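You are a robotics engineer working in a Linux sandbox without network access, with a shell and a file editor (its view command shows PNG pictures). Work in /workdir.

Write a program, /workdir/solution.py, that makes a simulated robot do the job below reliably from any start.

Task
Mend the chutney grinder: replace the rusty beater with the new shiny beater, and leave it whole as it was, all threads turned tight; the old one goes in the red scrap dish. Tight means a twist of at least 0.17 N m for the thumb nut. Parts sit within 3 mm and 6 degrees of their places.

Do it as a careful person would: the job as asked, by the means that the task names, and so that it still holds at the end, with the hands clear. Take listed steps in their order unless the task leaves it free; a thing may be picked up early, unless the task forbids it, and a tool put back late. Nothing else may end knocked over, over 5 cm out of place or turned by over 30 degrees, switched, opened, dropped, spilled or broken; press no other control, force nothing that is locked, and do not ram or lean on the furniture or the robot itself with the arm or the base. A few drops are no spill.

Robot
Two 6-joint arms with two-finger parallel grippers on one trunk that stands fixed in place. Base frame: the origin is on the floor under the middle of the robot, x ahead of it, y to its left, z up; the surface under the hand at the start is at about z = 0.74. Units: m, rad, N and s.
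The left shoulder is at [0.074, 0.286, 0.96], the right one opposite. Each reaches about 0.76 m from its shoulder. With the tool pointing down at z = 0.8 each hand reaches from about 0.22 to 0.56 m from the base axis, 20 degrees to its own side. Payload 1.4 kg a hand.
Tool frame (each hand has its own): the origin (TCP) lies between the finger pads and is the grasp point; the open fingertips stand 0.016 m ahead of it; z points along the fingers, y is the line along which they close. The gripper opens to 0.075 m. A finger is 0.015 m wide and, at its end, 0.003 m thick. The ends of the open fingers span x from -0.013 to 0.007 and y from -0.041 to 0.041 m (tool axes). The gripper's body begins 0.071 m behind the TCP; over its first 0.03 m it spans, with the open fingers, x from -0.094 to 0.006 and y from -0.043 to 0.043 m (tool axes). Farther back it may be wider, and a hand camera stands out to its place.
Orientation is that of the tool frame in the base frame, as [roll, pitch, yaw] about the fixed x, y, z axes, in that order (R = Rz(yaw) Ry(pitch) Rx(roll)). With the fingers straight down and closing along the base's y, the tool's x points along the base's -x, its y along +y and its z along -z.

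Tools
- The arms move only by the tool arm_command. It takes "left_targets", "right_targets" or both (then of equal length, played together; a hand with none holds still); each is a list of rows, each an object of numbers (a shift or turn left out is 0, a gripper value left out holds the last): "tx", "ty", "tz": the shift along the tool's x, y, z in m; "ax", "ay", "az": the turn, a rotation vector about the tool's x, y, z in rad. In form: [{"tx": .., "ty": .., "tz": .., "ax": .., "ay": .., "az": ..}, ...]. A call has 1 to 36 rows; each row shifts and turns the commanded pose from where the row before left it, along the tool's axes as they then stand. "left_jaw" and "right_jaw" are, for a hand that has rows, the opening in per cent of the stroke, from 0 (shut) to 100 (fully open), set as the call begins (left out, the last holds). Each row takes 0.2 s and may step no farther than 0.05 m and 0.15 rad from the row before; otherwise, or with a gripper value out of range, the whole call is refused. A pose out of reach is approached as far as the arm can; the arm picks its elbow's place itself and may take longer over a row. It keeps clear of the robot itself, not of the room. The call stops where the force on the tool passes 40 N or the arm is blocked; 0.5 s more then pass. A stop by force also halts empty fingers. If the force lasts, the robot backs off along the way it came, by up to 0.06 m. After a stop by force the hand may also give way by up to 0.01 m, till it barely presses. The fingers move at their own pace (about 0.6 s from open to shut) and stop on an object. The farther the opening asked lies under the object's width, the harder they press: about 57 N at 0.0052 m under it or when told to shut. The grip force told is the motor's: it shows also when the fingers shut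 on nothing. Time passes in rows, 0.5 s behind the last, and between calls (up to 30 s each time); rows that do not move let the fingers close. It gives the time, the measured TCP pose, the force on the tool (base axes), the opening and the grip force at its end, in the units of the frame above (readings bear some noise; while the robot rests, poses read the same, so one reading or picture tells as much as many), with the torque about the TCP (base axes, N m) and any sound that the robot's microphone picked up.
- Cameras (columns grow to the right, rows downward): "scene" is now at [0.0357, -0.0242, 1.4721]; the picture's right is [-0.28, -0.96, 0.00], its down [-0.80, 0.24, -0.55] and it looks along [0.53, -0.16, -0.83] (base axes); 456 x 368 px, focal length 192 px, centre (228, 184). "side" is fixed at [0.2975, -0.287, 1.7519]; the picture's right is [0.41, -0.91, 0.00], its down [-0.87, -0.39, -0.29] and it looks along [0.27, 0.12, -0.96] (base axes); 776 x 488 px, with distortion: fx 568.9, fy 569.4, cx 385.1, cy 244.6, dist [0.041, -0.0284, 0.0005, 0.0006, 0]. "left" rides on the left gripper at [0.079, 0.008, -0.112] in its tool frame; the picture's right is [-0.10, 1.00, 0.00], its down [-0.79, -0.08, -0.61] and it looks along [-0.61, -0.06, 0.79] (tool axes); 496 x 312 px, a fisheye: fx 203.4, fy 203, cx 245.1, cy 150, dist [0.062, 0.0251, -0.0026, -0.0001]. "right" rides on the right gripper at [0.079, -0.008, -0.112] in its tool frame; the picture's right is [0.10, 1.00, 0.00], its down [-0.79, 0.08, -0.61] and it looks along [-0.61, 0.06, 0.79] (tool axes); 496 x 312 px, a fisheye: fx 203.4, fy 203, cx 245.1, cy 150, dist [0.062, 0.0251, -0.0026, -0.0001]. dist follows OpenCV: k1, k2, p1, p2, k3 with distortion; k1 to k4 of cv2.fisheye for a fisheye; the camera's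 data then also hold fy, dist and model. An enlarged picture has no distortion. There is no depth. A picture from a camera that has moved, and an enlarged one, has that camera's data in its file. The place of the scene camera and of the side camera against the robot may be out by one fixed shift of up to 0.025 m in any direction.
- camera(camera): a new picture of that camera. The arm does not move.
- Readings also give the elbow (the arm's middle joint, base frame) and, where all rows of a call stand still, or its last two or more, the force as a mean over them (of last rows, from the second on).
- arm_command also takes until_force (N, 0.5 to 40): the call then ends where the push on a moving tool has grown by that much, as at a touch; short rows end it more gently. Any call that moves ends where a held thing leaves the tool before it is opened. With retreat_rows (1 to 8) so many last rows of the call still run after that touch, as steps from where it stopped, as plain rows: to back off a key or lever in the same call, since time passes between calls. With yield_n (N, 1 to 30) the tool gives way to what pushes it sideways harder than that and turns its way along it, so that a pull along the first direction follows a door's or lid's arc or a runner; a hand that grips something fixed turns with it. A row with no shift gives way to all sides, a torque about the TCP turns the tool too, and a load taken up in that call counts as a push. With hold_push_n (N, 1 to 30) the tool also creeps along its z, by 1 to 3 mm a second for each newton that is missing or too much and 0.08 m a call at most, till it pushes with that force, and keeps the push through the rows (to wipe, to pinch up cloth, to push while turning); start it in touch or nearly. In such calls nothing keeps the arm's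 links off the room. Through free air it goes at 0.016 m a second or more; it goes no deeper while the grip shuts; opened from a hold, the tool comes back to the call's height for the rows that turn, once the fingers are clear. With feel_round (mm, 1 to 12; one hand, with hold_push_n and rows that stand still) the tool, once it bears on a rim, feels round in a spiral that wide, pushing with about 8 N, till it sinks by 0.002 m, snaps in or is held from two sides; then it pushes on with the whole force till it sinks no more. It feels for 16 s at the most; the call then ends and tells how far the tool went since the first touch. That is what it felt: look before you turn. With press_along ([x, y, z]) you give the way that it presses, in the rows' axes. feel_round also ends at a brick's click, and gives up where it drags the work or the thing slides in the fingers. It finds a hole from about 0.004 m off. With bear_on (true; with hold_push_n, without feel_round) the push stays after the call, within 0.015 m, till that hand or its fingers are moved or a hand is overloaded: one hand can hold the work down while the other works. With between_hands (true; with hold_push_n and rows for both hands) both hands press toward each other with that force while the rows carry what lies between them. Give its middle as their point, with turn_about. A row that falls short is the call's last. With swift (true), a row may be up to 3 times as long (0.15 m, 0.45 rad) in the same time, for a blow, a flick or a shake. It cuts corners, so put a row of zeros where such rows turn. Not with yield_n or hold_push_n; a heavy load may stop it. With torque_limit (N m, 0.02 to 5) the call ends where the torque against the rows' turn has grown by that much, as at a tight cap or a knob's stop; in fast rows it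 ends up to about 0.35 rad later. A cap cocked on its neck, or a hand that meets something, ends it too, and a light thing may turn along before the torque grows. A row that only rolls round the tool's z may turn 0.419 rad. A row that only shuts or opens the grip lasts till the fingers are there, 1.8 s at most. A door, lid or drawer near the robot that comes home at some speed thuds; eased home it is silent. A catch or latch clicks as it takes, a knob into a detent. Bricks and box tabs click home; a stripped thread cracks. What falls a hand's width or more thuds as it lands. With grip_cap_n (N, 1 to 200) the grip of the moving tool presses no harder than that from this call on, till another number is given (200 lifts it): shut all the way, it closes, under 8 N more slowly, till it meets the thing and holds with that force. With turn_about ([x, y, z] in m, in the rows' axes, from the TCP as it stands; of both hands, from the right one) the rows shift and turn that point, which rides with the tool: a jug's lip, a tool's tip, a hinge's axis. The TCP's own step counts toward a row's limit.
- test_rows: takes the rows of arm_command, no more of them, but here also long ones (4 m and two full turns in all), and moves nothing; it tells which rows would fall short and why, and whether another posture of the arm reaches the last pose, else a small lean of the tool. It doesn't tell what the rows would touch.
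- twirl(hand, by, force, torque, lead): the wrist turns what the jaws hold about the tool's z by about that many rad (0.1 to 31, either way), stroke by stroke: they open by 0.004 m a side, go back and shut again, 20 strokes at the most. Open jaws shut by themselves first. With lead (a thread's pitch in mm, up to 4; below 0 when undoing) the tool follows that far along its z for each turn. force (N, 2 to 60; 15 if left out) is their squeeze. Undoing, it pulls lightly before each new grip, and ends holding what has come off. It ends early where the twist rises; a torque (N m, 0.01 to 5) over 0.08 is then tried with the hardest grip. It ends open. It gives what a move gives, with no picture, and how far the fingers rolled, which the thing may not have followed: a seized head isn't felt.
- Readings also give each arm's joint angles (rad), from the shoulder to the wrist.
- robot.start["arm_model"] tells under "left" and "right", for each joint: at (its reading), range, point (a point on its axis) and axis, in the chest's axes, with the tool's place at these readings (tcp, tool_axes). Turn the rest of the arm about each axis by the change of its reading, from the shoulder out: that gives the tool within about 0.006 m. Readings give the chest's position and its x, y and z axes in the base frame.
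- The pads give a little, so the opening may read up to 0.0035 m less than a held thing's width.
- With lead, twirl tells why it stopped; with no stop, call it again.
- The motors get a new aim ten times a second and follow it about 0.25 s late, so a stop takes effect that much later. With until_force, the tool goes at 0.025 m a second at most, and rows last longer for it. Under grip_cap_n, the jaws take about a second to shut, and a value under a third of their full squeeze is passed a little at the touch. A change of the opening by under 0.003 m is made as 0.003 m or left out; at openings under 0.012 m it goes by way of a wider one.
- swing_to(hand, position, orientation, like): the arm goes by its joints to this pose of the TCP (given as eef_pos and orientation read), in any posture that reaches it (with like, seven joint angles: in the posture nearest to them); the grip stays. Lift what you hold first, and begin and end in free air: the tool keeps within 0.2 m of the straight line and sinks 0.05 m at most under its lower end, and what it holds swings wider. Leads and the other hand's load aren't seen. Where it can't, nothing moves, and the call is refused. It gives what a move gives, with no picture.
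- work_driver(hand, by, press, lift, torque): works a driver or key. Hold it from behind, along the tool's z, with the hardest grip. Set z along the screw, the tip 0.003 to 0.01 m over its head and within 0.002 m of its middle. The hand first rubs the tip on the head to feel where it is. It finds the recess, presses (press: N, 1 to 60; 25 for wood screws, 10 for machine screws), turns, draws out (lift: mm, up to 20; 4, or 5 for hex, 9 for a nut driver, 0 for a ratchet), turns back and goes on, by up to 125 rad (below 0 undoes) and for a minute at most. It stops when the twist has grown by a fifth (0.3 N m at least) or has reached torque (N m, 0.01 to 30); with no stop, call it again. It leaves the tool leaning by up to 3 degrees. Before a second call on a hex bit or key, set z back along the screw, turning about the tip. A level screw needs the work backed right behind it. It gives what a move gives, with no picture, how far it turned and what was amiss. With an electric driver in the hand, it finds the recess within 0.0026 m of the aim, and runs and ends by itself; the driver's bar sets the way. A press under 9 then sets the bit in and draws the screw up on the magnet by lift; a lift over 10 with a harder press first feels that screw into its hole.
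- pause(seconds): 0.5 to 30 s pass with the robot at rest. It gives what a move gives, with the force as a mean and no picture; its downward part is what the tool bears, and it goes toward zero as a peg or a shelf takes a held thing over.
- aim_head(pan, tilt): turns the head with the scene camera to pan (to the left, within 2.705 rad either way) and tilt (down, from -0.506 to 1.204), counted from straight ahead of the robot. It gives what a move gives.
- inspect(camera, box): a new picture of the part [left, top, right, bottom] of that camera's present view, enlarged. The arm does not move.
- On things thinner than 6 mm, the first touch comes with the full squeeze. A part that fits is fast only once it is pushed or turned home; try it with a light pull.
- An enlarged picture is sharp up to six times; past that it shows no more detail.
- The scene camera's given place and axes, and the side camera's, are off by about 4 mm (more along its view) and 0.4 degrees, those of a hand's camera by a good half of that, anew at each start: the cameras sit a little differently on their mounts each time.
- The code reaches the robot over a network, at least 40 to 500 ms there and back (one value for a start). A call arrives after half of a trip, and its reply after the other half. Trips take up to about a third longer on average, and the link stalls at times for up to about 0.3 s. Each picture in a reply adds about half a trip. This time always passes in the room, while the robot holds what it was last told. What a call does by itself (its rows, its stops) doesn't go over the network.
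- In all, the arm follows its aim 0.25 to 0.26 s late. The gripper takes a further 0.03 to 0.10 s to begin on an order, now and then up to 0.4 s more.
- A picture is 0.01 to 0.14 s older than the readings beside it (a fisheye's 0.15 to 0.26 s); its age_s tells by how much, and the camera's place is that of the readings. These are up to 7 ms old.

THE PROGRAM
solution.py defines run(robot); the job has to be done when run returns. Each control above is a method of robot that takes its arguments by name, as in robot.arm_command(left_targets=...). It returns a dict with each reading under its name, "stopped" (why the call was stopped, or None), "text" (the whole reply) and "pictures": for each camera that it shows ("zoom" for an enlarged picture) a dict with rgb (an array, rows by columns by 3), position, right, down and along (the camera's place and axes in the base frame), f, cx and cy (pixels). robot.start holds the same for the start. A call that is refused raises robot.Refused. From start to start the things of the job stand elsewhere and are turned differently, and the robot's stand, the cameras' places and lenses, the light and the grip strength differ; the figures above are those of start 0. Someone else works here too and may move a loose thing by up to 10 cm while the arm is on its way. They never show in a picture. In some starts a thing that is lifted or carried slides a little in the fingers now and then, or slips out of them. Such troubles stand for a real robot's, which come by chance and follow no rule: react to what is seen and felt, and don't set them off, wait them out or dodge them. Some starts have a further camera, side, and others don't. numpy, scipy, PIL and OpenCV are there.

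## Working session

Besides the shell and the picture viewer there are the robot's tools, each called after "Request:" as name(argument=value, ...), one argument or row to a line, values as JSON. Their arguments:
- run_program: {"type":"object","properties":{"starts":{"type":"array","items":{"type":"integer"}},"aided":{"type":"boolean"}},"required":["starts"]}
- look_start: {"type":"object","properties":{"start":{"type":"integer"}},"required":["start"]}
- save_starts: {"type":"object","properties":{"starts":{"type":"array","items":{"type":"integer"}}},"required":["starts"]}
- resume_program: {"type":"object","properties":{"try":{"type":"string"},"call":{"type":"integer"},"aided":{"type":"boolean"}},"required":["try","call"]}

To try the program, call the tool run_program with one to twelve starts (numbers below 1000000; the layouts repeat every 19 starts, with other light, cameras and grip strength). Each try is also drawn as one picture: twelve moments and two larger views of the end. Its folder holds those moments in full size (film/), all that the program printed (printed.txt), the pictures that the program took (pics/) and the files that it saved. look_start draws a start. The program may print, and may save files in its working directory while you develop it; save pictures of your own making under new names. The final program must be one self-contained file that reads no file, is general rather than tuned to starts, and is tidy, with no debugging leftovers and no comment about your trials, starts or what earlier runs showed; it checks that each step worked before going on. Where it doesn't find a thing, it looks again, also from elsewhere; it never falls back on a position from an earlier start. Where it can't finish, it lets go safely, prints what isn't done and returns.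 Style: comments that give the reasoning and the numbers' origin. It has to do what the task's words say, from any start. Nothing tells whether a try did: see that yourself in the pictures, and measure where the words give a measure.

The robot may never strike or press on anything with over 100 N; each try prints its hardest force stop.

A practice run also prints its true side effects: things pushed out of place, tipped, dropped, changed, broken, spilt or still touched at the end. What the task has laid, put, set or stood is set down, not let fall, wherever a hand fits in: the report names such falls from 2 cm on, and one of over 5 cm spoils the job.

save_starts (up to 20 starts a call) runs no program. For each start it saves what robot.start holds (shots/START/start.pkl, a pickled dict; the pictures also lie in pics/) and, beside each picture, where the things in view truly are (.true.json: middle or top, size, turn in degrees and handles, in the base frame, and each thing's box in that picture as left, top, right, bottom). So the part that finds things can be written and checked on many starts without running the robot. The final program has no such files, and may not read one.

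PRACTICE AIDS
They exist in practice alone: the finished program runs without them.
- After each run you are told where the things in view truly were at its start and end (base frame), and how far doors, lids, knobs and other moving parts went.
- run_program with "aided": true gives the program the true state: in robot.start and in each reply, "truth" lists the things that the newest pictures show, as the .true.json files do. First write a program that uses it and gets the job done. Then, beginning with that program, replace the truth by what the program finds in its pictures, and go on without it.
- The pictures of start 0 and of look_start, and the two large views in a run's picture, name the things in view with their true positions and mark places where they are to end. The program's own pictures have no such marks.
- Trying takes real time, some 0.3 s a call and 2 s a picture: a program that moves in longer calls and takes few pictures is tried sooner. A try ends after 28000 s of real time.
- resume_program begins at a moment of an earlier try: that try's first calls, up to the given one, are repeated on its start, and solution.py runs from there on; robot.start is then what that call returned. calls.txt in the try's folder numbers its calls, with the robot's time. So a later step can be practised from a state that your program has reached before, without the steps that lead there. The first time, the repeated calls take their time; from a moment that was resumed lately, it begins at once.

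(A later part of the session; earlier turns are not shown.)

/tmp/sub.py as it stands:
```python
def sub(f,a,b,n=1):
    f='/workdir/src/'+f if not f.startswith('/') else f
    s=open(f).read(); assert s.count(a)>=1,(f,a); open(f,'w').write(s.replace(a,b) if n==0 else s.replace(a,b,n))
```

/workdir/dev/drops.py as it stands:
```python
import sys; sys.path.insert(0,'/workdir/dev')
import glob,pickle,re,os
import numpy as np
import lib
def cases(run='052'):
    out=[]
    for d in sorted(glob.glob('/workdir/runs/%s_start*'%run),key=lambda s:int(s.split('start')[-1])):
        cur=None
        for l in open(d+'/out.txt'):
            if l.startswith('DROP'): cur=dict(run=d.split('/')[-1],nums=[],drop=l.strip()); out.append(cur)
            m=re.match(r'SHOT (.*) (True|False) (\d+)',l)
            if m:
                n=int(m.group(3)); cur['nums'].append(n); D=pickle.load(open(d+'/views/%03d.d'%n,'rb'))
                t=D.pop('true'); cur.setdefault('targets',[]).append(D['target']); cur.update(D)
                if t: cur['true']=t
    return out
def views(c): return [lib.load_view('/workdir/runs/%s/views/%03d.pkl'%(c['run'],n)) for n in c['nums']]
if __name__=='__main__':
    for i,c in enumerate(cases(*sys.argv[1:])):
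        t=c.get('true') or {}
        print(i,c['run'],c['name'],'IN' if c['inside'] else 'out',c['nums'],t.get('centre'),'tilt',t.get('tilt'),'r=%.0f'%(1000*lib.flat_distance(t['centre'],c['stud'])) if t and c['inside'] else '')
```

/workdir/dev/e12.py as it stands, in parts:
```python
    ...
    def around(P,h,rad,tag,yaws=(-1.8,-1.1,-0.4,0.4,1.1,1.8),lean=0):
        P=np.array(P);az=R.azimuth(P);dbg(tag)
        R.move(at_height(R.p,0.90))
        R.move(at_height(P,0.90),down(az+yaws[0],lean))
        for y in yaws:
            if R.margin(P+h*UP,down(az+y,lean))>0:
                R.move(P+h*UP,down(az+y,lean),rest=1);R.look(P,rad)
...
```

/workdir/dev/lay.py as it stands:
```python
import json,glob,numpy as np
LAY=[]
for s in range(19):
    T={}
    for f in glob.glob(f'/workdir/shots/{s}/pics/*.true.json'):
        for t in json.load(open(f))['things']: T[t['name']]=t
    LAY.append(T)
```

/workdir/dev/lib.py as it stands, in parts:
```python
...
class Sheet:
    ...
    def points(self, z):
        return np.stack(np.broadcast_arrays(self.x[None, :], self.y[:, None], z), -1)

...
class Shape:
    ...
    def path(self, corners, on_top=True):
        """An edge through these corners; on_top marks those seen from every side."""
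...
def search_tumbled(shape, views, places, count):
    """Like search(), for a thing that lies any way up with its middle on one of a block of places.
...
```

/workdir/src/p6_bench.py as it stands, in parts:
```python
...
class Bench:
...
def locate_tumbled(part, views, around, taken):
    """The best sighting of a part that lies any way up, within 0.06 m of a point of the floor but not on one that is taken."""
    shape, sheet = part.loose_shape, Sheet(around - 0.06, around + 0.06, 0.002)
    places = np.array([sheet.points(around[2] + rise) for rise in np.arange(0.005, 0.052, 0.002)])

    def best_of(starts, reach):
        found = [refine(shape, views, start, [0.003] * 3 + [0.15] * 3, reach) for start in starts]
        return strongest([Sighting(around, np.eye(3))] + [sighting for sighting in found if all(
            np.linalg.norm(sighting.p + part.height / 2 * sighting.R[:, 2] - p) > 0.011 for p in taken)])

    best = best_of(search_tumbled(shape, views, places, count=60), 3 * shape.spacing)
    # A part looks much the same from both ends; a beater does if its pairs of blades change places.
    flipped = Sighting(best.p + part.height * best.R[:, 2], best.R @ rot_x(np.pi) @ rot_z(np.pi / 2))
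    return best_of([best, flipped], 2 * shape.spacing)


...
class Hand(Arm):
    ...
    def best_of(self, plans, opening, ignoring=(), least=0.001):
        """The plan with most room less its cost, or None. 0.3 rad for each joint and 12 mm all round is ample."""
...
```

```bash
cd /workdir && cat src/p8_job.py | sed -n 330,640p; cat src/p9_run.py src/head.txt src/p7_moves.py
```

```text
    def seat(self, part):
        """How high over the flange the part's foot is when it is in the jar."""
        bench = self.bench
        return {bench.collar: BEATER_HEIGHT, bench.nut: BEATER_HEIGHT + COLLAR_HEIGHT + PITCH * self.undone,
                bench.lid: LID_SEAT - STUD_FOOT}.get(part, 0.0)

    @property
    def free_yaws(self):
        """The yaws at which the right hand's broad side stays clear of the left hand."""
        yaw = wrap(self.bench.jar.at.yaw - WORK_YAW) + WORK_YAW
        return yaw - 3.65, yaw - 1.0

    def take_out(self, part):
        """Takes a part from its place in the jar and lifts it clear."""
        hand, bench = self.right, self.bench
        if part is bench.lid:
            self.pull_lid()
        elif part is bench.nut:
            self.unscrew_nut()
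        else:
            self.grasp_on_stud(part, lambda: hand.plan_grasp(part, (part.lean,), self.free_yaws, 0))
            self.lift_off_stud()

    def pull_lid(self):
        hand, lid, yaw = self.right, self.bench.lid, self.bench.jar.at.yaw
        if not hand.grasp(lid, lambda: hand.plan_grasp(lid, (lid.lean,), (yaw + 2.6, yaw + 3.7))):
            raise Failed("the lid is out of reach")
        for _ in range(10):
            hand.rise(0.003, rest=1)
            if "pop" in hand.heard:
                break
        if not hand.rise(0.015, step=0.005, rest=2) or hand.force[2] < -8:
            hand.move(*hand.pose_for(lid.at.p, lid.at.R), step=0.005)
            raise Failed("the lid doesn't come off")
        lid.in_jar = False

    def grasp_on_stud(self, part, planner):
        part.put(self.bench.stud.at.p + self.seat(part) * UP, part.at.R, in_jar=True)
        if not self.right.grasp(part, planner):
            raise Failed(f"there is no way to take hold of the {part.name}")

    def lift_off_stud(self):
        hand = self.right
        if not hand.rise(self.bench.stud.at.p[2] + STUD_HEIGHT + 0.01 - hand.held_at().p[2], step=0.006):
            raise Failed(f"the {hand.held.name} sticks on the stud")
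        hand.held.in_jar = False

    def nut_pose(self, yaw):
        return grasp_pose(self.bench.nut.at.p + self.bench.nut.grip * UP, yaw, 0.0)

    def grasp_nut(self, yaw):
        nut = self.bench.nut
        self.grasp_on_stud(nut, lambda: Plan(0, *self.nut_pose(yaw), (nut.at.p, nut.width)))

    def nut_is_free(self):
        """Pulls at the nut. In free air the motors read 4 N at most; on its thread it lifts the jar."""
        hand, p = self.right, self.right.p
        for _ in range(4):
            hand.move(hand.p + 0.004 * UP, rest=2)
            if hand.force[2] < -6.5:
                hand.move(p, step=0.005)
                return False
        self.undone, self.bench.nut.in_jar = NUT_TURNS, False
        return True

    def unscrew_nut(self):
        hand, nut, (first, last) = self.right, self.bench.nut, self.free_yaws
        self.grasp_nut(first)
        for stroke in range(1, 25):
            self.undone += (last - first) / (2 * np.pi)
            nut.at.p[2] += PITCH * (last - first) / (2 * np.pi)
            hand.move(*self.nut_pose(last), angle=0.14)
            if self.undone > NUT_TURNS - 1.5 and self.nut_is_free():
                return
            self.regrip_nut(first, look=stroke % 4 == 0)
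        raise Failed("the thumb nut doesn't come off")

    def regrip_nut(self, yaw, look):
        hand, nut = self.right, self.bench.nut
        hand.held = None
        hand.move(*self.nut_pose(yaw), angle=0.14, jaw=nut.width + 0.014, wait=2)
        if look:
            hand.reset()
            if hand.sight(nut, 0.005):
                hand.move(*self.nut_pose(yaw))
        if abs(hand.grip(0) - nut.width) > 0.002:
            hand.grip(nut.width + 0.014)
            hand.rise(0.04)
            return self.grasp_nut(yaw)
        p, R = hand.pose()
        hand.held, hand.hold = nut, Sighting((nut.at.p - p) @ R * [1, 0, 1], R.T)

    def into_dish(self):
        """Plans to set the held beater in the dish. Leaning further for reach lets one blade touch first."""
        hand, dish, plans = self.right, self.bench.dish.at, []
        outline, azimuth = hand.held.outline, hand.azimuth(dish.p)
        for roll, lean, short in product(np.arange(-6, 7) * 0.1, np.arange(0.2, 1.11, 0.05), (0, 0.005, 0.01, 0.015)):
            R = down(azimuth + roll, lean) @ hand.hold.R
            rise = -(outline @ R[2]).min()
            p = dish.p - short * heading(azimuth) + (FLOOR + rise) * UP
            if np.abs((p + outline @ R.T - dish.p) @ dish.R)[:, :2].max() < 0.043:
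                plans.append(Plan(25 * rise + 10 * short, *hand.pose_for(p, R), rise))
        return hand.best_of(plans, hand.held.width + 0.016)

    def scrap_old_beater(self):
        hand, bench, old, dish = self.right, self.bench, self.bench.old, self.bench.dish
        for _ in range(3):
            self.pick_anyhow(old)
            if not (hand.overlook(dish.at.p, dish.radius) and hand.sight(dish, 0.03)):
                hand.find(dish)
            hand.set_down(self.into_dish, dish)
            if not hand.sight(old, 0.03):
                hand.find(old)
            if bench.lies_in(dish, old.at.p, 0.025):
                return
        raise Failed("the rusty beater doesn't stay in the dish")

    # ------------------------------------------------------------ putting together

    def take_to_fit(self, part):
        """Takes the part with the hand at the lean that it needs in the jar, if need be by way of the tray."""
        hand = self.right
        if part.in_jar:
            return self.take_out(part)
        for _ in range(2):
            if hand.grasp(part, lambda: hand.plan_grasp(part, (part.lean,), dearest=0)):
                return hand.rise(0.02, step=0.007)
            self.put_on_tray(part)
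        raise Failed(f"there is no way to take hold of the {part.name}")

    def take_anew(self, part):
        """For a part that has slid too far in the fingers."""
        self.right.set_down(self.on_tray, self.bench.tray)
        self.take_to_fit(part)

    def seated(self, yaw):
        """The hand's pose with the held part in its place. A round part is turned so that the hand
        stands at the yaw; the beater is turned to it itself, or half a turn on."""
        hand, part = self.right, self.right.held
        to_hand = yaw_of(hand.hold.R.T)
        if isinstance(part, Beater):
            yaw += np.pi * (abs(wrap(yaw + to_hand - np.mean(self.free_yaws))) > np.pi / 2)
        else:
            yaw -= to_hand
        return hand.pose_for(self.bench.stud.at.p + self.seat(part) * UP, rot_z(yaw))

    def offer(self, part, under, yaws):
        """Brings the held part to 5 mm over the stud's tip, having looked at both. False if the part
        sits so badly in the fingers that the hand has no room to seat it at these yaws."""
        hand = self.right
        tip = (STUD_HEIGHT - self.seat(part)) * UP
        p, R = self.seated(yaws[0])
        hand.travel(p + tip + 0.035 * UP + R @ (0, 0.018, 0), R)       # from here the part doesn't hide the stud
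        if not hand.sight(under, 0.008) and not hand.view(under, 0.015):
            raise Failed(f"the {under.name} is not in its place")
        if not hand.check_hold():
            return False
        poses = [self.seated(yaw) for yaw in yaws]
        dbg("NOTE room", min(hand.margin(*pose) for pose in poses), hand.clearance(poses, hand.width + 0.016, touching=True))  # DEV
        if min(hand.margin(*pose) for pose in poses) < 0 or hand.clearance(poses, hand.width + 0.016) < -0.002:
            return False
        p, R = poses[0]
        hand.move(p + tip + 0.025 * UP, R)
        hand.move(p + tip + 0.006 * UP, R, step=0.008, rest=1)
        hand.settle(0.0007, upright=False)
        return True

    def fit(self, part, under, yaw):
        """Slides the beater or the collar down the stud."""
        hand, stud = self.right, self.bench.stud
        self.take_to_fit(part)
        for tries in range(6):
            if not self.offer(part, under, [yaw]):
                self.take_anew(part)
                continue
            (p, R), tip = self.seated(yaw), stud.at.p[2] + STUD_HEIGHT
            part.in_jar = True
            hand.move(hand.p - 0.015 * UP, step=0.003, rest=2)
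            if hand.held_at().p[2] < tip - 0.004 and hand.move(p - 0.002 * UP, R, step=0.005, rest=2):
                if hand.pose()[0][2] < p[2] + 0.003:
                    hand.let_go(in_jar=True)
                    part.at.p = stud.at.p + self.seat(part) * UP
                    hand.rise(tip + 0.03 - hand.p[2])
                    return
            self.lift_off_stud()
            if tries % 2:
                self.take_anew(part)
        raise Failed(f"the {part.name} doesn't go onto the stud")

    def fit_new_beater(self):
        """The low blades lie along the handle, as the old ones did; the nut will drag them back by a degree."""
        self.look_at_handle()
        self.fit(self.bench.new, self.bench.stud, self.bench.jar.at.yaw + 0.02)

    def fit_collar(self):
        self.fit(self.bench.collar, self.bench.new, np.mean(self.free_yaws) + 0.5)

    def start_nut(self):
        """Sets the nut on the stud and turns it till the thread holds it."""
        hand, bench, nut, (last, first) = self.right, self.bench, self.bench.nut, self.free_yaws
        self.take_to_fit(nut)
        yaws = np.linspace(first, last, 20)
        for tries in range(6):
            if not self.offer(nut, bench.collar, yaws):
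                self.take_anew(nut)
                continue
            # Aiming 3 mm under the thread's start presses the nut on with some 10 N, so that it bites.
            poses = [(p - 0.003 * UP, R) for p, R in map(self.seated, yaws)]
            hand.move(*poses[0], step=0.003, rest=1)
            hand.follow(poses[1:])
            nut.put(at_height(bench.stud.at.p, hand.held_at().p[2]), np.eye(3), in_jar=True)
            hand.move(at_height(hand.p, hand.pose()[0][2]))
            if not self.nut_is_free():
                return
            if tries % 2:
                self.take_anew(nut)
        raise Failed("the thumb nut doesn't take the thread")

    def screw_on_nut(self):
        hand, nut, (last, first) = self.right, self.bench.nut, self.free_yaws
        self.start_nut()
        for stroke in range(25):
            self.regrip_nut(first, look=stroke % 4 == 0)
            self.undone -= (first - last) / (2 * np.pi)
            nut.at.p[2] -= PITCH * (first - last) / (2 * np.pi)
            if not hand.move(*self.nut_pose(last), angle=0.14, torque_limit=0.15):
                if nut.at.p[2] < self.bench.stud.at.p[2] + BEATER_HEIGHT + COLLAR_HEIGHT + 0.003:
                    self.undone = 0.0
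                    return
        raise Failed("the thumb nut doesn't come down on the collar")

    def tighten_nut(self):
        """Turns on in small steps to twice the 0.17 N m asked, for the wrist's friction blurs the reading."""
        hand, (last, first) = self.right, self.free_yaws
        if not hand.held:
            self.grasp_nut(first)
        hand.held = None
        hand.move(*self.nut_pose(first), angle=0.14, jaw=self.bench.nut.width + 0.014, wait=2)
        friction = []
        for i in range(1, 5):
            hand.move(*self.nut_pose(first - 0.05 * i), rest=3)
            friction.append(hand.torque[2])
        friction, most = max(friction), 0
        self.regrip_nut(first - 0.2, look=False)
        for yaw in np.arange(first - 0.2, last, -0.04):
            hand.move(*self.nut_pose(yaw), rest=2)
            most = max(most, hand.torque[2] - friction)
            if most > 0.35:
                break
        dbg("twist", most, friction)  # DEV
        hand.let_go(in_jar=True)
        hand.rise(0.04)
        if not hand.sight(self.bench.nut, 0.005):
            hand.find(self.bench.nut)
        if most < 0.2:
            raise Failed("the thumb nut doesn't get tight")

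    def shut_lid(self):
        hand, lid, jar = self.right, self.bench.lid, self.bench.jar
        self.look_at_handle()
        self.take_to_fit(lid)
        R = rot_z(jar.at.yaw)       # the tab goes over the handle
        # The plug finds its way in over some 6 mm each way; this is the middle of that patch, in the jar's axes.
        aim = np.array([0.0015, 0.001, -0.001])
        for _ in range(7):
            if self.press_lid_home(jar.at.p + LID_SEAT * UP + R @ aim, R):
                hand.move(at_height(hand.p, hand.pose()[0][2]))
                hand.let_go(in_jar=True)
                hand.rise(0.045)
                jar.reshape(CLOSED_JAR, CLOSED_JAR_POSTS)
                if not hand.sight(jar):
                    hand.find(jar)
                return
            # The torque tells on which side the plug stands on the rim; the next aim lies away from there.
            bearing = np.arctan2(hand.torque[0], -hand.torque[1])
            dbg("NOTE lid stuck", aim, np.degrees(wrap(bearing - jar.at.yaw)), hand.force, hand.torque)  # DEV
            aim = np.clip(aim - 0.0025 * heading(bearing - jar.at.yaw), -0.006, 0.006)
            hand.rise(0.03, step=0.005)
        raise Failed("the lid doesn't snap shut")

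    def press_lid_home(self, seat, R):
        """The lid's plug fits closely and cocks if set straight, so one edge goes in first. True if it snaps."""
        hand, side = self.right, R[:, 1]        # the edge nearest to the arm, so that the tilt adds to its reach

        def tilted(tilt, short, up):
            edge, tip = seat + 0.056 * side, turn(np.cross(UP, side) * tilt)
            return hand.pose_for(edge + tip @ (seat - edge) - short * side + up * UP, tip @ R)

        hand.travel(*tilted(0.12, 0.006, 0.025))
        hand.check_hold()
        hand.move(*tilted(0.12, 0.006, 0.02))
        hand.settle(0.001)
        hand.move(*tilted(0.12, 0.006, 0.003), step=0.005)
        hand.move(*tilted(0.12, -0.002, 0.003), step=0.003, rest=2)
        hand.follow([tilted(tilt, -0.002, 0.0006 + 0.02 * tilt) for tilt in np.linspace(0.11, 0, 12)], rest=2)
        # The arm gives about 1 mm to 2 N, and the lid snaps at some 10 N. On the rim, the plug stands 5 mm high.
        for depth in np.arange(1, 6) * 0.003:
            on_rim = depth > 0.006 and hand.held_at().p[2] > seat[2] + 0.0045
            if "snap" in hand.heard or on_rim or not hand.move(*tilted(0, -0.001, -depth), step=0.002, rest=2):
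                break
            dbg("   lid", depth, hand.held_at().p[2] - seat[2], hand.force, hand.heard)  # DEV
        return "snap" in hand.heard

    def put_jar_back(self):
        self.release_jar()
        self.slide_jar(self.home.p, self.home.yaw)
        for hand in (self.left, self.right):
            hand.park()


def run(robot):
    job = Job(robot)
    steps = job.steps()
    for done, (_, step) in enumerate(steps):
        try:
            job.attempt(step)
        except (Failed, robot.Refused, np.linalg.LinAlgError) as trouble:
            job.let_go_safely()
            print(f"Stopped because {trouble}. Not done: {'; '.join(what for what, _ in steps[done:])}.")
            return
    print("The grinder has its new beater and is shut again; the rusty beater lies in the scrap dish.")


"""Mends the chutney grinder: the rusty beater comes out, the shiny one goes in.

Inside the jar a stud carries the beater, a collar and a thumb nut, all under a snap-on lid.

1. Each hand photographs the bench from a dozen poses. That shows how far the true hand is from
   the motors' readings, and where the jar, the tray, the scrap dish and the shiny beater are.
2. The jar is slid to where both arms reach it, and the left hand holds it by the handle.
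3. The right hand lays lid, nut and collar on the tray, puts the rusty beater in the dish, and
   builds the grinder up again round the shiny one.
4. The jar is slid back to where it stood.

Things are found by fitting their known edges to the hand cameras' pictures. Each is looked at
again from just above before it is taken, and again in the fingers before it is set anywhere.
Units are metres, radians and newtons; p is a place and R a matrix of axes, both in the base frame.
"""
# ---------------------------------------------------------------- sliding the jar by the lid's fin

class FinGrip(namedtuple("FinGrip", "hand flip lean")):
    def pose(self, centre, yaw):
        # The fin stands from 0.122 to 0.144 m over the bench.
        return grasp_pose(at_height(centre, TABLE_Z + 0.1275), yaw + self.flip, self.lean)

    def margin(self, centre, yaw, rise=0.0):
        p, R = self.pose(centre, yaw)
        return self.hand.margin(p + rise * UP, R)


def plan_slide(hands, start, goal):
    """The first of as few slides as the joints allow from pose to pose (centre, yaw): grip, centre, yaw.

    The jar keeps to the straight line; how far it has turned at each change of grip is searched on a grid.
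    """
    grips = [FinGrip(*how) for how in product(hands, (0, np.pi), (0.0, 0.25, -0.25, 0.5, -0.5, 0.75, -0.75))]
    nodes = np.array(list(product(range(7), range(13))))
    poses = [(start[0] + (goal[0] - start[0]) * i / 6, start[1] + (goal[1] - start[1]) * j / 12) for i, j in nodes]
    held = np.array([[grip.margin(*pose) for pose in poses] for grip in grips])
    clear = np.array([[grip.margin(*pose, rise=0.025) for pose in poses] for grip in grips])
    line = np.rint(nodes[:, None, None] + (nodes[None, :, None] - nodes[:, None, None])
                   * np.linspace(0, 1, 13)[:, None]).astype(int) @ [13, 1]
    room = np.minimum(held[:, line].min(-1), np.minimum(clear[:, :, None], clear[:, None, :]))
    # More than 0.2 rad of room gains nothing; beyond that an upright hand is surest.
    room = np.minimum(room, 0.2) - np.array([0.3 * grip.lean ** 2 for grip in grips])[:, None, None]
    choice, room = room.argmax(0), room.max(0)
    best, first, ways = room[0], np.arange(len(nodes)), []
    for changes in range(3):
        if best[-1] > 0:        # a change of grip has to gain 0.03 rad where room is short
            ways.append((min(best[-1], 0.12) - 0.03 * changes, first[-1]))
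        through = np.minimum(best[:, None], room)
        best, first = through.max(0), first[through.argmax(0)]
    if not ways:
        raise Failed("the jar stands where no hand can take hold of it")
    node = max(ways)[1]
    return (grips[choice[0, node]], *poses[node])
```

```bash
cd /workdir && cat dev/sub.py && python3 - <<'EOF'
import sys; sys.path.insert(0,'dev')
from sub import sub
sub('p6_bench.py','''    places = np.array([sheet.points(around[2] + rise) for rise in np.arange(0.005, 0.052, 0.002)])

''','''    # Its size in the pictures changes with its height, so the search goes by layers of 14 mm.
    layers = [np.array([sheet.points(around[2] + low + rise) for rise in np.arange(7) * 0.002]) for low in (0.004, 0.018, 0.038)]

''')
sub('p6_bench.py','''    best = best_of(search_tumbled(shape, views, places, count=60), 3 * shape.spacing)
''','''    best = best_of([start for places in layers for start in search_tumbled(shape, views, places, count=30)], 3 * shape.spacing)
''')
EOF
dev/b.sh >/dev/null 2>&1; time python3 dev/tum2.py 9 18 26 30 35 0 3 8
```

```text
def sub(f,a,b,n=1):
    f='/workdir/src/'+f if not f.startswith('/') else f
    s=open(f).read(); assert s.count(a)>=1,(f,a); open(f,'w').write(s.replace(a,b) if n==0 else s.replace(a,b,n))
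9 ok  collar IN d=[-0.  3.  1.] tilt 179/0 fit 0.68 seen 1 stud 0 tum 1 cpu 10 | cost 0.04 yaw -0.04 lean 0.80 side -0.01 w 0.0186 room 2.7 margin 1.07 | down tilt 1 lean 0.75 cost 0.06 cpu 1+1
18 BAD collar IN d=[67.  5.  4.] tilt 61/90 fit 0.44 seen 0 stud 0 tum 0 cpu 10
26 ok  mb nut IN d=[0. 0. 1.] tilt 179/180 fit 0.71 seen 1 stud 0 tum 1 cpu 12 | cost 0.88 yaw 0.38 lean 0.90 side -0.01 w 0.0228 room 2.9 margin 0.70 | down tilt 103 lean -0.45 cost 3.71 cpu 1+1
30 ok  collar IN d=[-0. -0.  1.] tilt 92/90 fit 0.65 seen 1 stud 0 tum 1 cpu 11 | cost 0.06 yaw -0.90 lean -0.60 side -0.04 w 0.0186 room -3.0 margin 0.33 | down tilt 3 lean 0.90 cost 0.25 cpu 0+1
35 ok  mb nut IN d=[-1. -2.  2.] tilt 179/180 fit 0.78 seen 1 stud 0 tum 1 cpu 11 | cost 0.86 yaw -1.12 lean -0.60 side -0.01 w 0.0228 room -0.5 margin 0.53 | down tilt 94 lean 0.90 cost 3.37 cpu 1+1
0 ok  mb nut IN d=[ 1. -1.  0.] tilt 148/149 fit 0.75 seen 1 stud 0 tum 1 cpu 11 | cost 0.69 yaw -0.68 lean -0.60 side 0.27 w 0.0228 room -1.0 margin 0.16 | down tilt 66 lean 0.90 cost 2.37 cpu 1+1
3 ok  mb nut IN d=[-1. -0.  1.] tilt 1/0 fit 0.82 seen 1 stud 1 tum 0 cpu 12
8 ok  collar IN d=[-0.  1.  1.] tilt 180/0 fit 0.75 seen 1 stud 1 tum 0 cpu 10
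real	0m49.810s
user	1m36.077s
sys	0m0.304s
```

```bash
cd /workdir && time python3 dev/tum2.py 2 6 10 13 16 19 22 25 28 31 34 37
```

```text
2 ok  beater IN d=[ 0.  0. -1.] tilt 166/166 fit 0.66 seen 1 stud 0 tum 1 cpu 93 | cost 1.23 yaw 1.76 lean 0.50 side 0.03 w 0.0169 room 4.1 margin 0.74 | down tilt 135 lean 1.05 cost 4.86 cpu 0+0
6 ok  beater IN d=[-1. -2.  1.] tilt 144/143 fit 0.68 seen 1 stud 0 tum 1 cpu 91 | cost 0.70 yaw -0.56 lean 0.70 side 0.14 w 0.0169 room -0.1 margin 0.77 | down tilt 104 lean -0.00 cost 3.72 cpu 0+0
10 ok  beater IN d=[-0.  1. -0.] tilt 1/0 fit 0.64 seen 1 stud 1 tum 0 cpu 90
13 BAD beater IN d=[ 36.  47. -18.] tilt 72/107 fit 0.37 seen 0 stud 0 tum 0 cpu 88
16 ok  beater IN d=[-3. -3. -0.] tilt 166/167 fit 0.73 seen 1 stud 0 tum 1 cpu 92 | cost 1.18 yaw -0.04 lean 0.50 side -0.02 w 0.0169 room 2.3 margin 1.16 | down tilt 135 lean 1.05 cost 4.78 cpu 0+0
19 ok  beater IN d=[-0.  1. -0.] tilt 10/11 fit 0.55 seen 1 stud 0 tum 1 cpu 94 | cost 0.02 yaw -0.36 lean 0.50 side 0.00 w 0.0169 room 0.7 margin 0.91 | down tilt 4 lean 0.75 cost 0.20 cpu 0+0
22 ok  beater IN d=[-1.  0.  0.] tilt 1/0 fit 0.71 seen 1 stud 1 tum 0 cpu 92
25 ok  beater IN d=[1. 1. 1.] tilt 47/48 fit 0.59 seen 1 stud 0 tum 1 cpu 91 | cost 0.18 yaw 1.49 lean 0.10 side 0.20 w 0.0169 room 2.4 margin 0.40 | down tilt 23 lean -0.30 cost 0.91 cpu 0+0
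28 ok  beater IN d=[ 0. -0.  1.] tilt 0/0 fit 0.70 seen 1 stud 1 tum 0 cpu 87
31 ok  beater IN d=[ 0. -1. -0.] tilt 157/157 fit 0.63 seen 1 stud 0 tum 1 cpu 87 | cost 1.04 yaw 0.48 lean 0.20 side 0.04 w 0.0169 room 4.4 margin 0.90 | down tilt 137 lean -0.15 cost 4.89 cpu 0+0
34 ok  beater IN d=[ 2. -1.  0.] tilt 11/11 fit 0.57 seen 1 stud 0 tum 1 cpu 87 | cost 0.08 yaw 2.29 lean 0.50 side 0.00 w 0.0169 room 2.0 margin 0.19 | down tilt 3 lean 0.75 cost 0.24 cpu 0+0
37 BAD beater IN d=[ -8.  67. -24.] tilt 72/62 fit 0.38 seen 0 stud 0 tum 0 cpu 89
real	9m9.641s
user	18m3.162s
sys	0m0.561s
```

```bash
cd /workdir && time python3 dev/tum2.py 1 4 5 7 11 12 14 15 17 20 21 23 24 27 29 32 33 36; cat dev/mock.py; sed -n 1,200p dev/devlib.py
```

```text
1 ok  collar out d=[2. 0. 1.] tilt 1/0 fit 0.84 seen 1 stud 0 tum 0 cpu 9
4 ok  mb nut IN d=[1. 1. 1.] tilt 179/180 fit 0.85 seen 1 stud 0 tum 1 cpu 10 | cost 0.86 yaw -1.50 lean -0.60 side 0.00 w 0.0228 room -0.9 margin 0.39 | down tilt 93 lean 0.90 cost 3.36 cpu 1+1
5 ok  collar out d=[ 1. -1.  1.] tilt 1/0 fit 0.87 seen 1 stud 0 tum 0 cpu 9
7 ok  mb nut out d=[ 2. -0.  1.] tilt 0/0 fit 0.78 seen 1 stud 0 tum 0 cpu 11
11 ok  mb nut IN d=[ 0. -1.  2.] tilt 168/168 fit 0.78 seen 1 stud 0 tum 1 cpu 10 | cost 0.84 yaw -0.43 lean 0.80 side 0.07 w 0.0228 room -0.9 margin 0.84 | down tilt 97 lean -0.45 cost 3.50 cpu 1+1
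12 ok  collar out d=[-0. -2.  1.] tilt 179/0 fit 0.82 seen 1 stud 0 tum 0 cpu 9
14 ok  mb nut IN d=[ 1. -0. -0.] tilt 160/161 fit 0.75 seen 1 stud 0 tum 1 cpu 10 | cost 0.82 yaw -0.78 lean -0.30 side -0.02 w 0.0228 room 0.8 margin 0.48 | down tilt 91 lean 0.90 cost 3.27 cpu 1+1
15 ok  collar out d=[ 2. -0. -0.] tilt 0/0 fit 0.86 seen 1 stud 0 tum 0 cpu 10
17 ok  mb nut out d=[ 2. -2.  0.] tilt 1/0 fit 0.79 seen 1 stud 0 tum 0 cpu 10
20 ok  mb nut out d=[ 0. -2.  1.] tilt 180/180 fit 0.76 seen 1 stud 0 tum 1 cpu 10 | cost 0.89 yaw 1.70 lean -0.60 side 0.00 w 0.0228 room 3.4 margin 0.70 | down tilt 94 lean 0.90 cost 3.38 cpu 1+1
21 ok  collar IN d=[ 1. -1.  1.] tilt 1/0 fit 0.85 seen 1 stud 0 tum 1 cpu 9 | cost 0.05 yaw 0.09 lean -0.20 side -0.01 w 0.0186 room 0.7 margin 0.26 | down tilt 2 lean -0.15 cost 0.11 cpu 1+1
23 ok  mb nut IN d=[-0.  1.  1.] tilt 179/180 fit 0.74 seen 1 stud 0 tum 1 cpu 11 | cost 0.93 yaw -0.05 lean 0.80 side -0.01 w 0.0228 room 3.6 margin 0.87 | down tilt 109 lean -0.45 cost 3.93 cpu 1+1
24 ok  collar out d=[ 2. -1.  1.] tilt 1/180 fit 0.88 seen 1 stud 0 tum 0 cpu 9
27 BAD collar out d=[58.  6. -8.] tilt 65/90 fit 0.60 seen 1 stud 0 tum 1 cpu 9 | cost 0.96 yaw -1.55 lean -0.30 side 0.42 w 0.009 room 9.9 margin 0.64 | down tilt 90 lean 0.15 cost 3.19 cpu 0+1
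29 ok  mb nut out d=[ 2. -0. -0.] tilt 1/0 fit 0.74 seen 1 stud 0 tum 0 cpu 9
32 ok  mb nut out d=[-0. -0. -0.] tilt 1/0 fit 0.74 seen 1 stud 0 tum 0 cpu 10
33 ok  collar IN d=[ 1. -0.  2.] tilt 91/90 fit 0.66 seen 1 stud 0 tum 1 cpu 9 | cost 0.22 yaw 1.62 lean 0.80 side 0.20 w 0.0186 room 2.2 margin 0.70 | down tilt 26 lean -0.30 cost 1.00 cpu 0+1
36 ok  collar out d=[ 1. -2.  1.] tilt 1/180 fit 0.83 seen 1 stud 0 tum 0 cpu 9
# kinematic dry run of the planning on the 19 layouts
import sys; sys.path.insert(0,'/workdir/dev')
import lib
from lib import *
from lay import LAY
import traceback
START=pickle.load(open('/workdir/shots/0/start.pkl','rb'))
class Rob:
    start=START
    class Refused(Exception): pass
LOG=[]
class MH(Hand):
    _w=0.075; rows=0; want=0.0; heard='pop snap'; tq=0
    def pose(self): return (self.p,self.R) if hasattr(self,'p') else Arm.pose(self)
    width=property(lambda s:s._w)
    force=property(lambda s:np.array([0,0,s.fz]));fz=0
    torque=property(lambda s:np.array([0,0,s.tq]))
    def reset(self): self.command=forward(self.hand,self.errors.joints_for(self.p,self.R));self.trim=np.zeros(3);self.unsure=False
    def _send(self,rows,jaw=None,**o):
        MH.rows+=len(rows)+4
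        if jaw is not None: self._w=jaw if jaw>0 else self.want
        if 'torque_limit' in o: 
            self.n=getattr(self,'n',0)+1
            return self.n<14
        return True
    def follow(self,poses,**o):
        m=min(self.margin(*x) for x in poses);self.worst=min(getattr(self,'worst',9),m)
        return super().follow(poses,**o)
    def sight(self,thing,within=0,around=None):
        thing.lost=False
        MH.looks+=1
        if thing is self.bench.jar and thing.shape is CLOSED_JAR: self.want=0.0133
        lens=self.lens_at(self.p,self.R);P,_=thing.shape.seen_from((lens.p-thing.at.p)@thing.at.R);P=thing.at.p+P@thing.at.R.T
        v=lens.shows(P,lens.project(P)).mean()
        if v<0.6: LOG.append('vis:%s%.2f'%(thing.name,v))
        return True
    def still_there(self,t): MH.looks+=1;return True
    def check_hold(self): MH.looks+=1;return True
    def best_of(self,plans,opening,ignoring=()):
        b=super().best_of(plans,opening,ignoring)
        if b and isinstance(b.detail,tuple): self.want=b.detail[1]
        self.last=b and (b,self.margin(b.p,b.R),self.clearance([(b.p,b.R)],opening,ignoring,True))
        return b
    def grasp(self,part,planner):
        self.want=part.width;return super().grasp(part,planner)
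    def grip(self,o,**k):
        if o==0 and self.p[2]<0.83 and self.R[2,2]>-0.8 and self.bench.jar.at and flat_distance(self.p,self.bench.jar.at.p)<0.115 and self.p[2]>0.8: self.want=0.021
        if getattr(self,'last',None) and np.linalg.norm(self.last[0].p-self.p)<0.003:
            b,m,c=self.last;self.last=None
            LOG.append('%s[L%.2f r%.1f m%.2f c%.0f%s]'%('G' if o==0 else 'P',np.arccos(-b.R[2,2]),wrap(yaw_of(b.R)-self.azimuth(b.p)),m,c*1e3,' fall%.0f'%(b.detail*1e3) if isinstance(b.detail,float) else ' blade' if b.detail and b.detail[1]<0.01 else ''))
        return super().grip(o,**k)
def dry(n,T=None,verbose=False,rng=None):
    T=T or LAY[n];lib.Hand=MH;LOG.clear();MH.rows=MH.looks=0
    lib.dbg=lambda *a:(LOG.append('jar:%s%s%.2f'%(a[1][0],'H' if a[2] else 'f',a[4])) if a[0]=='jar move' else LOG.append('room%.2f/%.0f'%(a[1],a[2]*1e3)) if a[0]=='NOTE room' else None)
    lib.log_sighting=lambda *a:None
    j=Job(Rob);b=j.bench
    for h in (j.left,j.right):
        h.p,h.R=h.parked,down(0)
        if rng is not None: h.errors.x[1:6]=rng.normal(0,1,5)*[.01,.01,.05,.05,.05]
    for t in (b.jar,b.tray,b.dish,b.new):
        p,y,_=true_foot(t.name,T);t.at=Sighting(at_height(p,0.74),rot_z(np.radians(y)))
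    b.tray.at.R=rot_z(b.tray.at.yaw+np.pi/2);b.limit=b.tray.at.p[1]-0.12
    g=b.new.at;b.new.at=None;b.new.lost=False;lib.search=lambda *a,**k:[g];j.views=[]
    cnt=[0]
    def free():
        cnt[0]+=1
        if cnt[0]==4: j.undone,b.nut.in_jar=6,False
        return cnt[0]==4
    j.nut_is_free=free; j.look_at_handle=j.hover_over_jar
    t0=time.time()
    for i,(what,step) in enumerate(j.steps()):
        if i==0: continue
        LOG.append('|%d'%i)
        if 'tighten' in what: MH.torque=property(lambda s:np.array([0,0,(j.free_yaws[1]-yaw_of(s.R))*0.5]))
        try: step()
        except Failed as e: LOG.append('FAILED '+str(e));break
    print(n,' '.join(LOG),'worst %.2f %.2f'%(j.left.worst if hasattr(j.left,'worst') else 9,j.right.worst),'t%d looks%d cpu%.0f'%(MH.rows*0.2,MH.looks,time.time()-t0))
if __name__=='__main__':
    for n in [int(a) for a in sys.argv[1:]] or range(19): dry(n)
import os, sys, pickle, time
np.set_printoptions(precision=4, suppress=True, linewidth=220)
_OUT = open('out.txt', 'w', buffering=1) if os.path.exists('.link') else sys.stdout
_NCALL = [0]
def dbg(*a):
    print(*a, file=_OUT)
def log_call(arm, rows, options):
    r = arm.reply; h = arm.hand; p, R = arm.pose()
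    if rows:
        with open('cmds.pkl', 'ab') as f: pickle.dump((r['t'], h, None if r['stopped'] else (arm.command, arm.p, arm.R, arm.trim)), f)
    extra = [l for l in r['text'].split('\n') if not l.startswith(('left_', 'right_', 'chest', 'head', 't:')) and 'joints allow' not in l and 'stops so far' not in l]
    dbg('  .', h[0], 't%.1f' % r['t'], 'n%d' % len(rows), {k.replace(h + '_', ''): (round(v, 2) if isinstance(v, float) else v) for k, v in options.items()} or '', p, 'e', ((p - arm.p) * 1000).round(1), np.degrees(turn_of(R @ arm.R.T)).round(1), 'F', arm.force.round(1), 'T', arm.torque, 'w', arm.width, 'g', r[h + '_grip_force'], extra or '')
_NV = [0]
TRUTH = {}
def log_view(arm, view, T=None):
    _NV[0] += 1
    os.makedirs('views', exist_ok=True)
    view.num = _NV[0]; view.hand = arm.hand; view.width = arm.width; view.truth = {t['name']: t for t in T or []}; TRUTH.update(view.truth)
    pickle.dump(view.__dict__, open('views/%03d.pkl' % _NV[0], 'wb'))
    dbg('  view', _NV[0], arm.hand[0])
def load_view(f):
    v = View.__new__(View); v.__dict__.update(pickle.load(open(f, 'rb'))); v.fields = {}; v.covers = v.__dict__.get('covers') or gripper_solids(v.width); return v
def survey_views(n, hand, run='008'):
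    out = []
    for d in pickle.load(open(sorted(__import__('glob').glob('/workdir/runs/*_start%d/cal.pkl' % n))[-1], 'rb'))[hand]['V']:
        v = View.__new__(View); v.__dict__.update(d); v.covers = gripper_solids(0.075); v.fields = {}; out.append(v)
    return out
def truth(robot, names=None, cam='side'):
    r = robot.camera(camera=cam)
    T = {t['name']: t for t in r.get('truth', [])}
    if names:
        dbg('    truth', *[(n, T[n].get('centre'), T[n].get('yaw'), T[n].get('tilt')) for n in names if n in T])
    return T
def cached_arms(robot, f):
    D = pickle.load(open(f, 'rb')); A = {}
    for h in SIDE:
        a = A[h] = Arm.__new__(Arm); a.robot, a.hand, a.side, a.reply = robot, h, SIDE[h], robot.start
        a.errors = ArmErrors.__new__(ArmErrors); a.errors.__dict__.update(D[h]['E']); a.aim_here(); a.lens = View(pickle.load(open('/workdir/shots/0/start.pkl', 'rb'))['pictures'][h])
    return A
def resume_arms(robot, cal, run):
    A = cached_arms(robot, cal)
    if os.path.exists('/workdir/runs/%s/cmds.pkl' % run):
      with open('/workdir/runs/%s/cmds.pkl' % run, 'rb') as f, open('cmds.pkl', 'ab') as g:
        while True:
            try: e = pickle.load(f)
            except EOFError: break
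            if e[0] > robot.start['t'] + 0.05: break
            pickle.dump(e, g); a = A[e[1]]
            if e[2]: a.command, a.p, a.R, a.trim = (e[2] + (np.zeros(3),))[:4]
            else: a.aim_here()
    return A['left'], A['right']
def tr(robot, *names, cam='right'):
    T = truth(robot, None, cam)
    dbg('   T', *['%s %s y%d t%d;' % (n.split()[-1], T[n]['centre'], T[n]['yaw'], T[n]['tilt']) if n in T else n + ' unseen' for n in names], '| hand')
    return T
def log_tumbled(hand, part, views, around, found):
    T = {}
    for v in views: T.update(v.truth)
    t = T.get(NAMES.get(part.name, part.name)) or {}
    mid = found.p + found.R[:, 2] * part.height / 2
    pickle.dump(dict(name=part.name, nums=[v.num for v in views], around=around, mouth=views[0].mouth, p=found.p, R=found.R, true=t), open('views/%03d.t' % views[0].num, 'wb'))
    dbg('TUM', part.name, 'v%d' % views[0].num, 'IN' if views[0].mouth is not None else 'out', mid, 'tilt %.0f' % np.degrees(found.tilt), 'fit %.2f' % found.fit,
        'true', t.get('centre'), t.get('tilt'), '' if 'centre' not in t else ((mid - t['centre']) * 1000).round(0))
def log_plan(hand, part, plan):
    if plan is None: dbg('PLAN none'); return
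    dbg('PLAN', 'cost %.2f' % plan.cost, 'yaw %.2f lean %.2f side %.2f' % (yaw_of(plan.R), np.arctan2(-plan.R[2, 0], -plan.R[2, 2]), plan.R[2, 1]), 'w', round(plan.detail[1], 4),
        'room %.1f' % (1000 * hand.clearance([(plan.p, plan.R)], part.width + TIGHT, [part], True)), 'margin %.2f' % hand.margin(plan.p, plan.R), plan.p)
real	1m36.850s
user	3m6.425s
sys	0m0.509s
```

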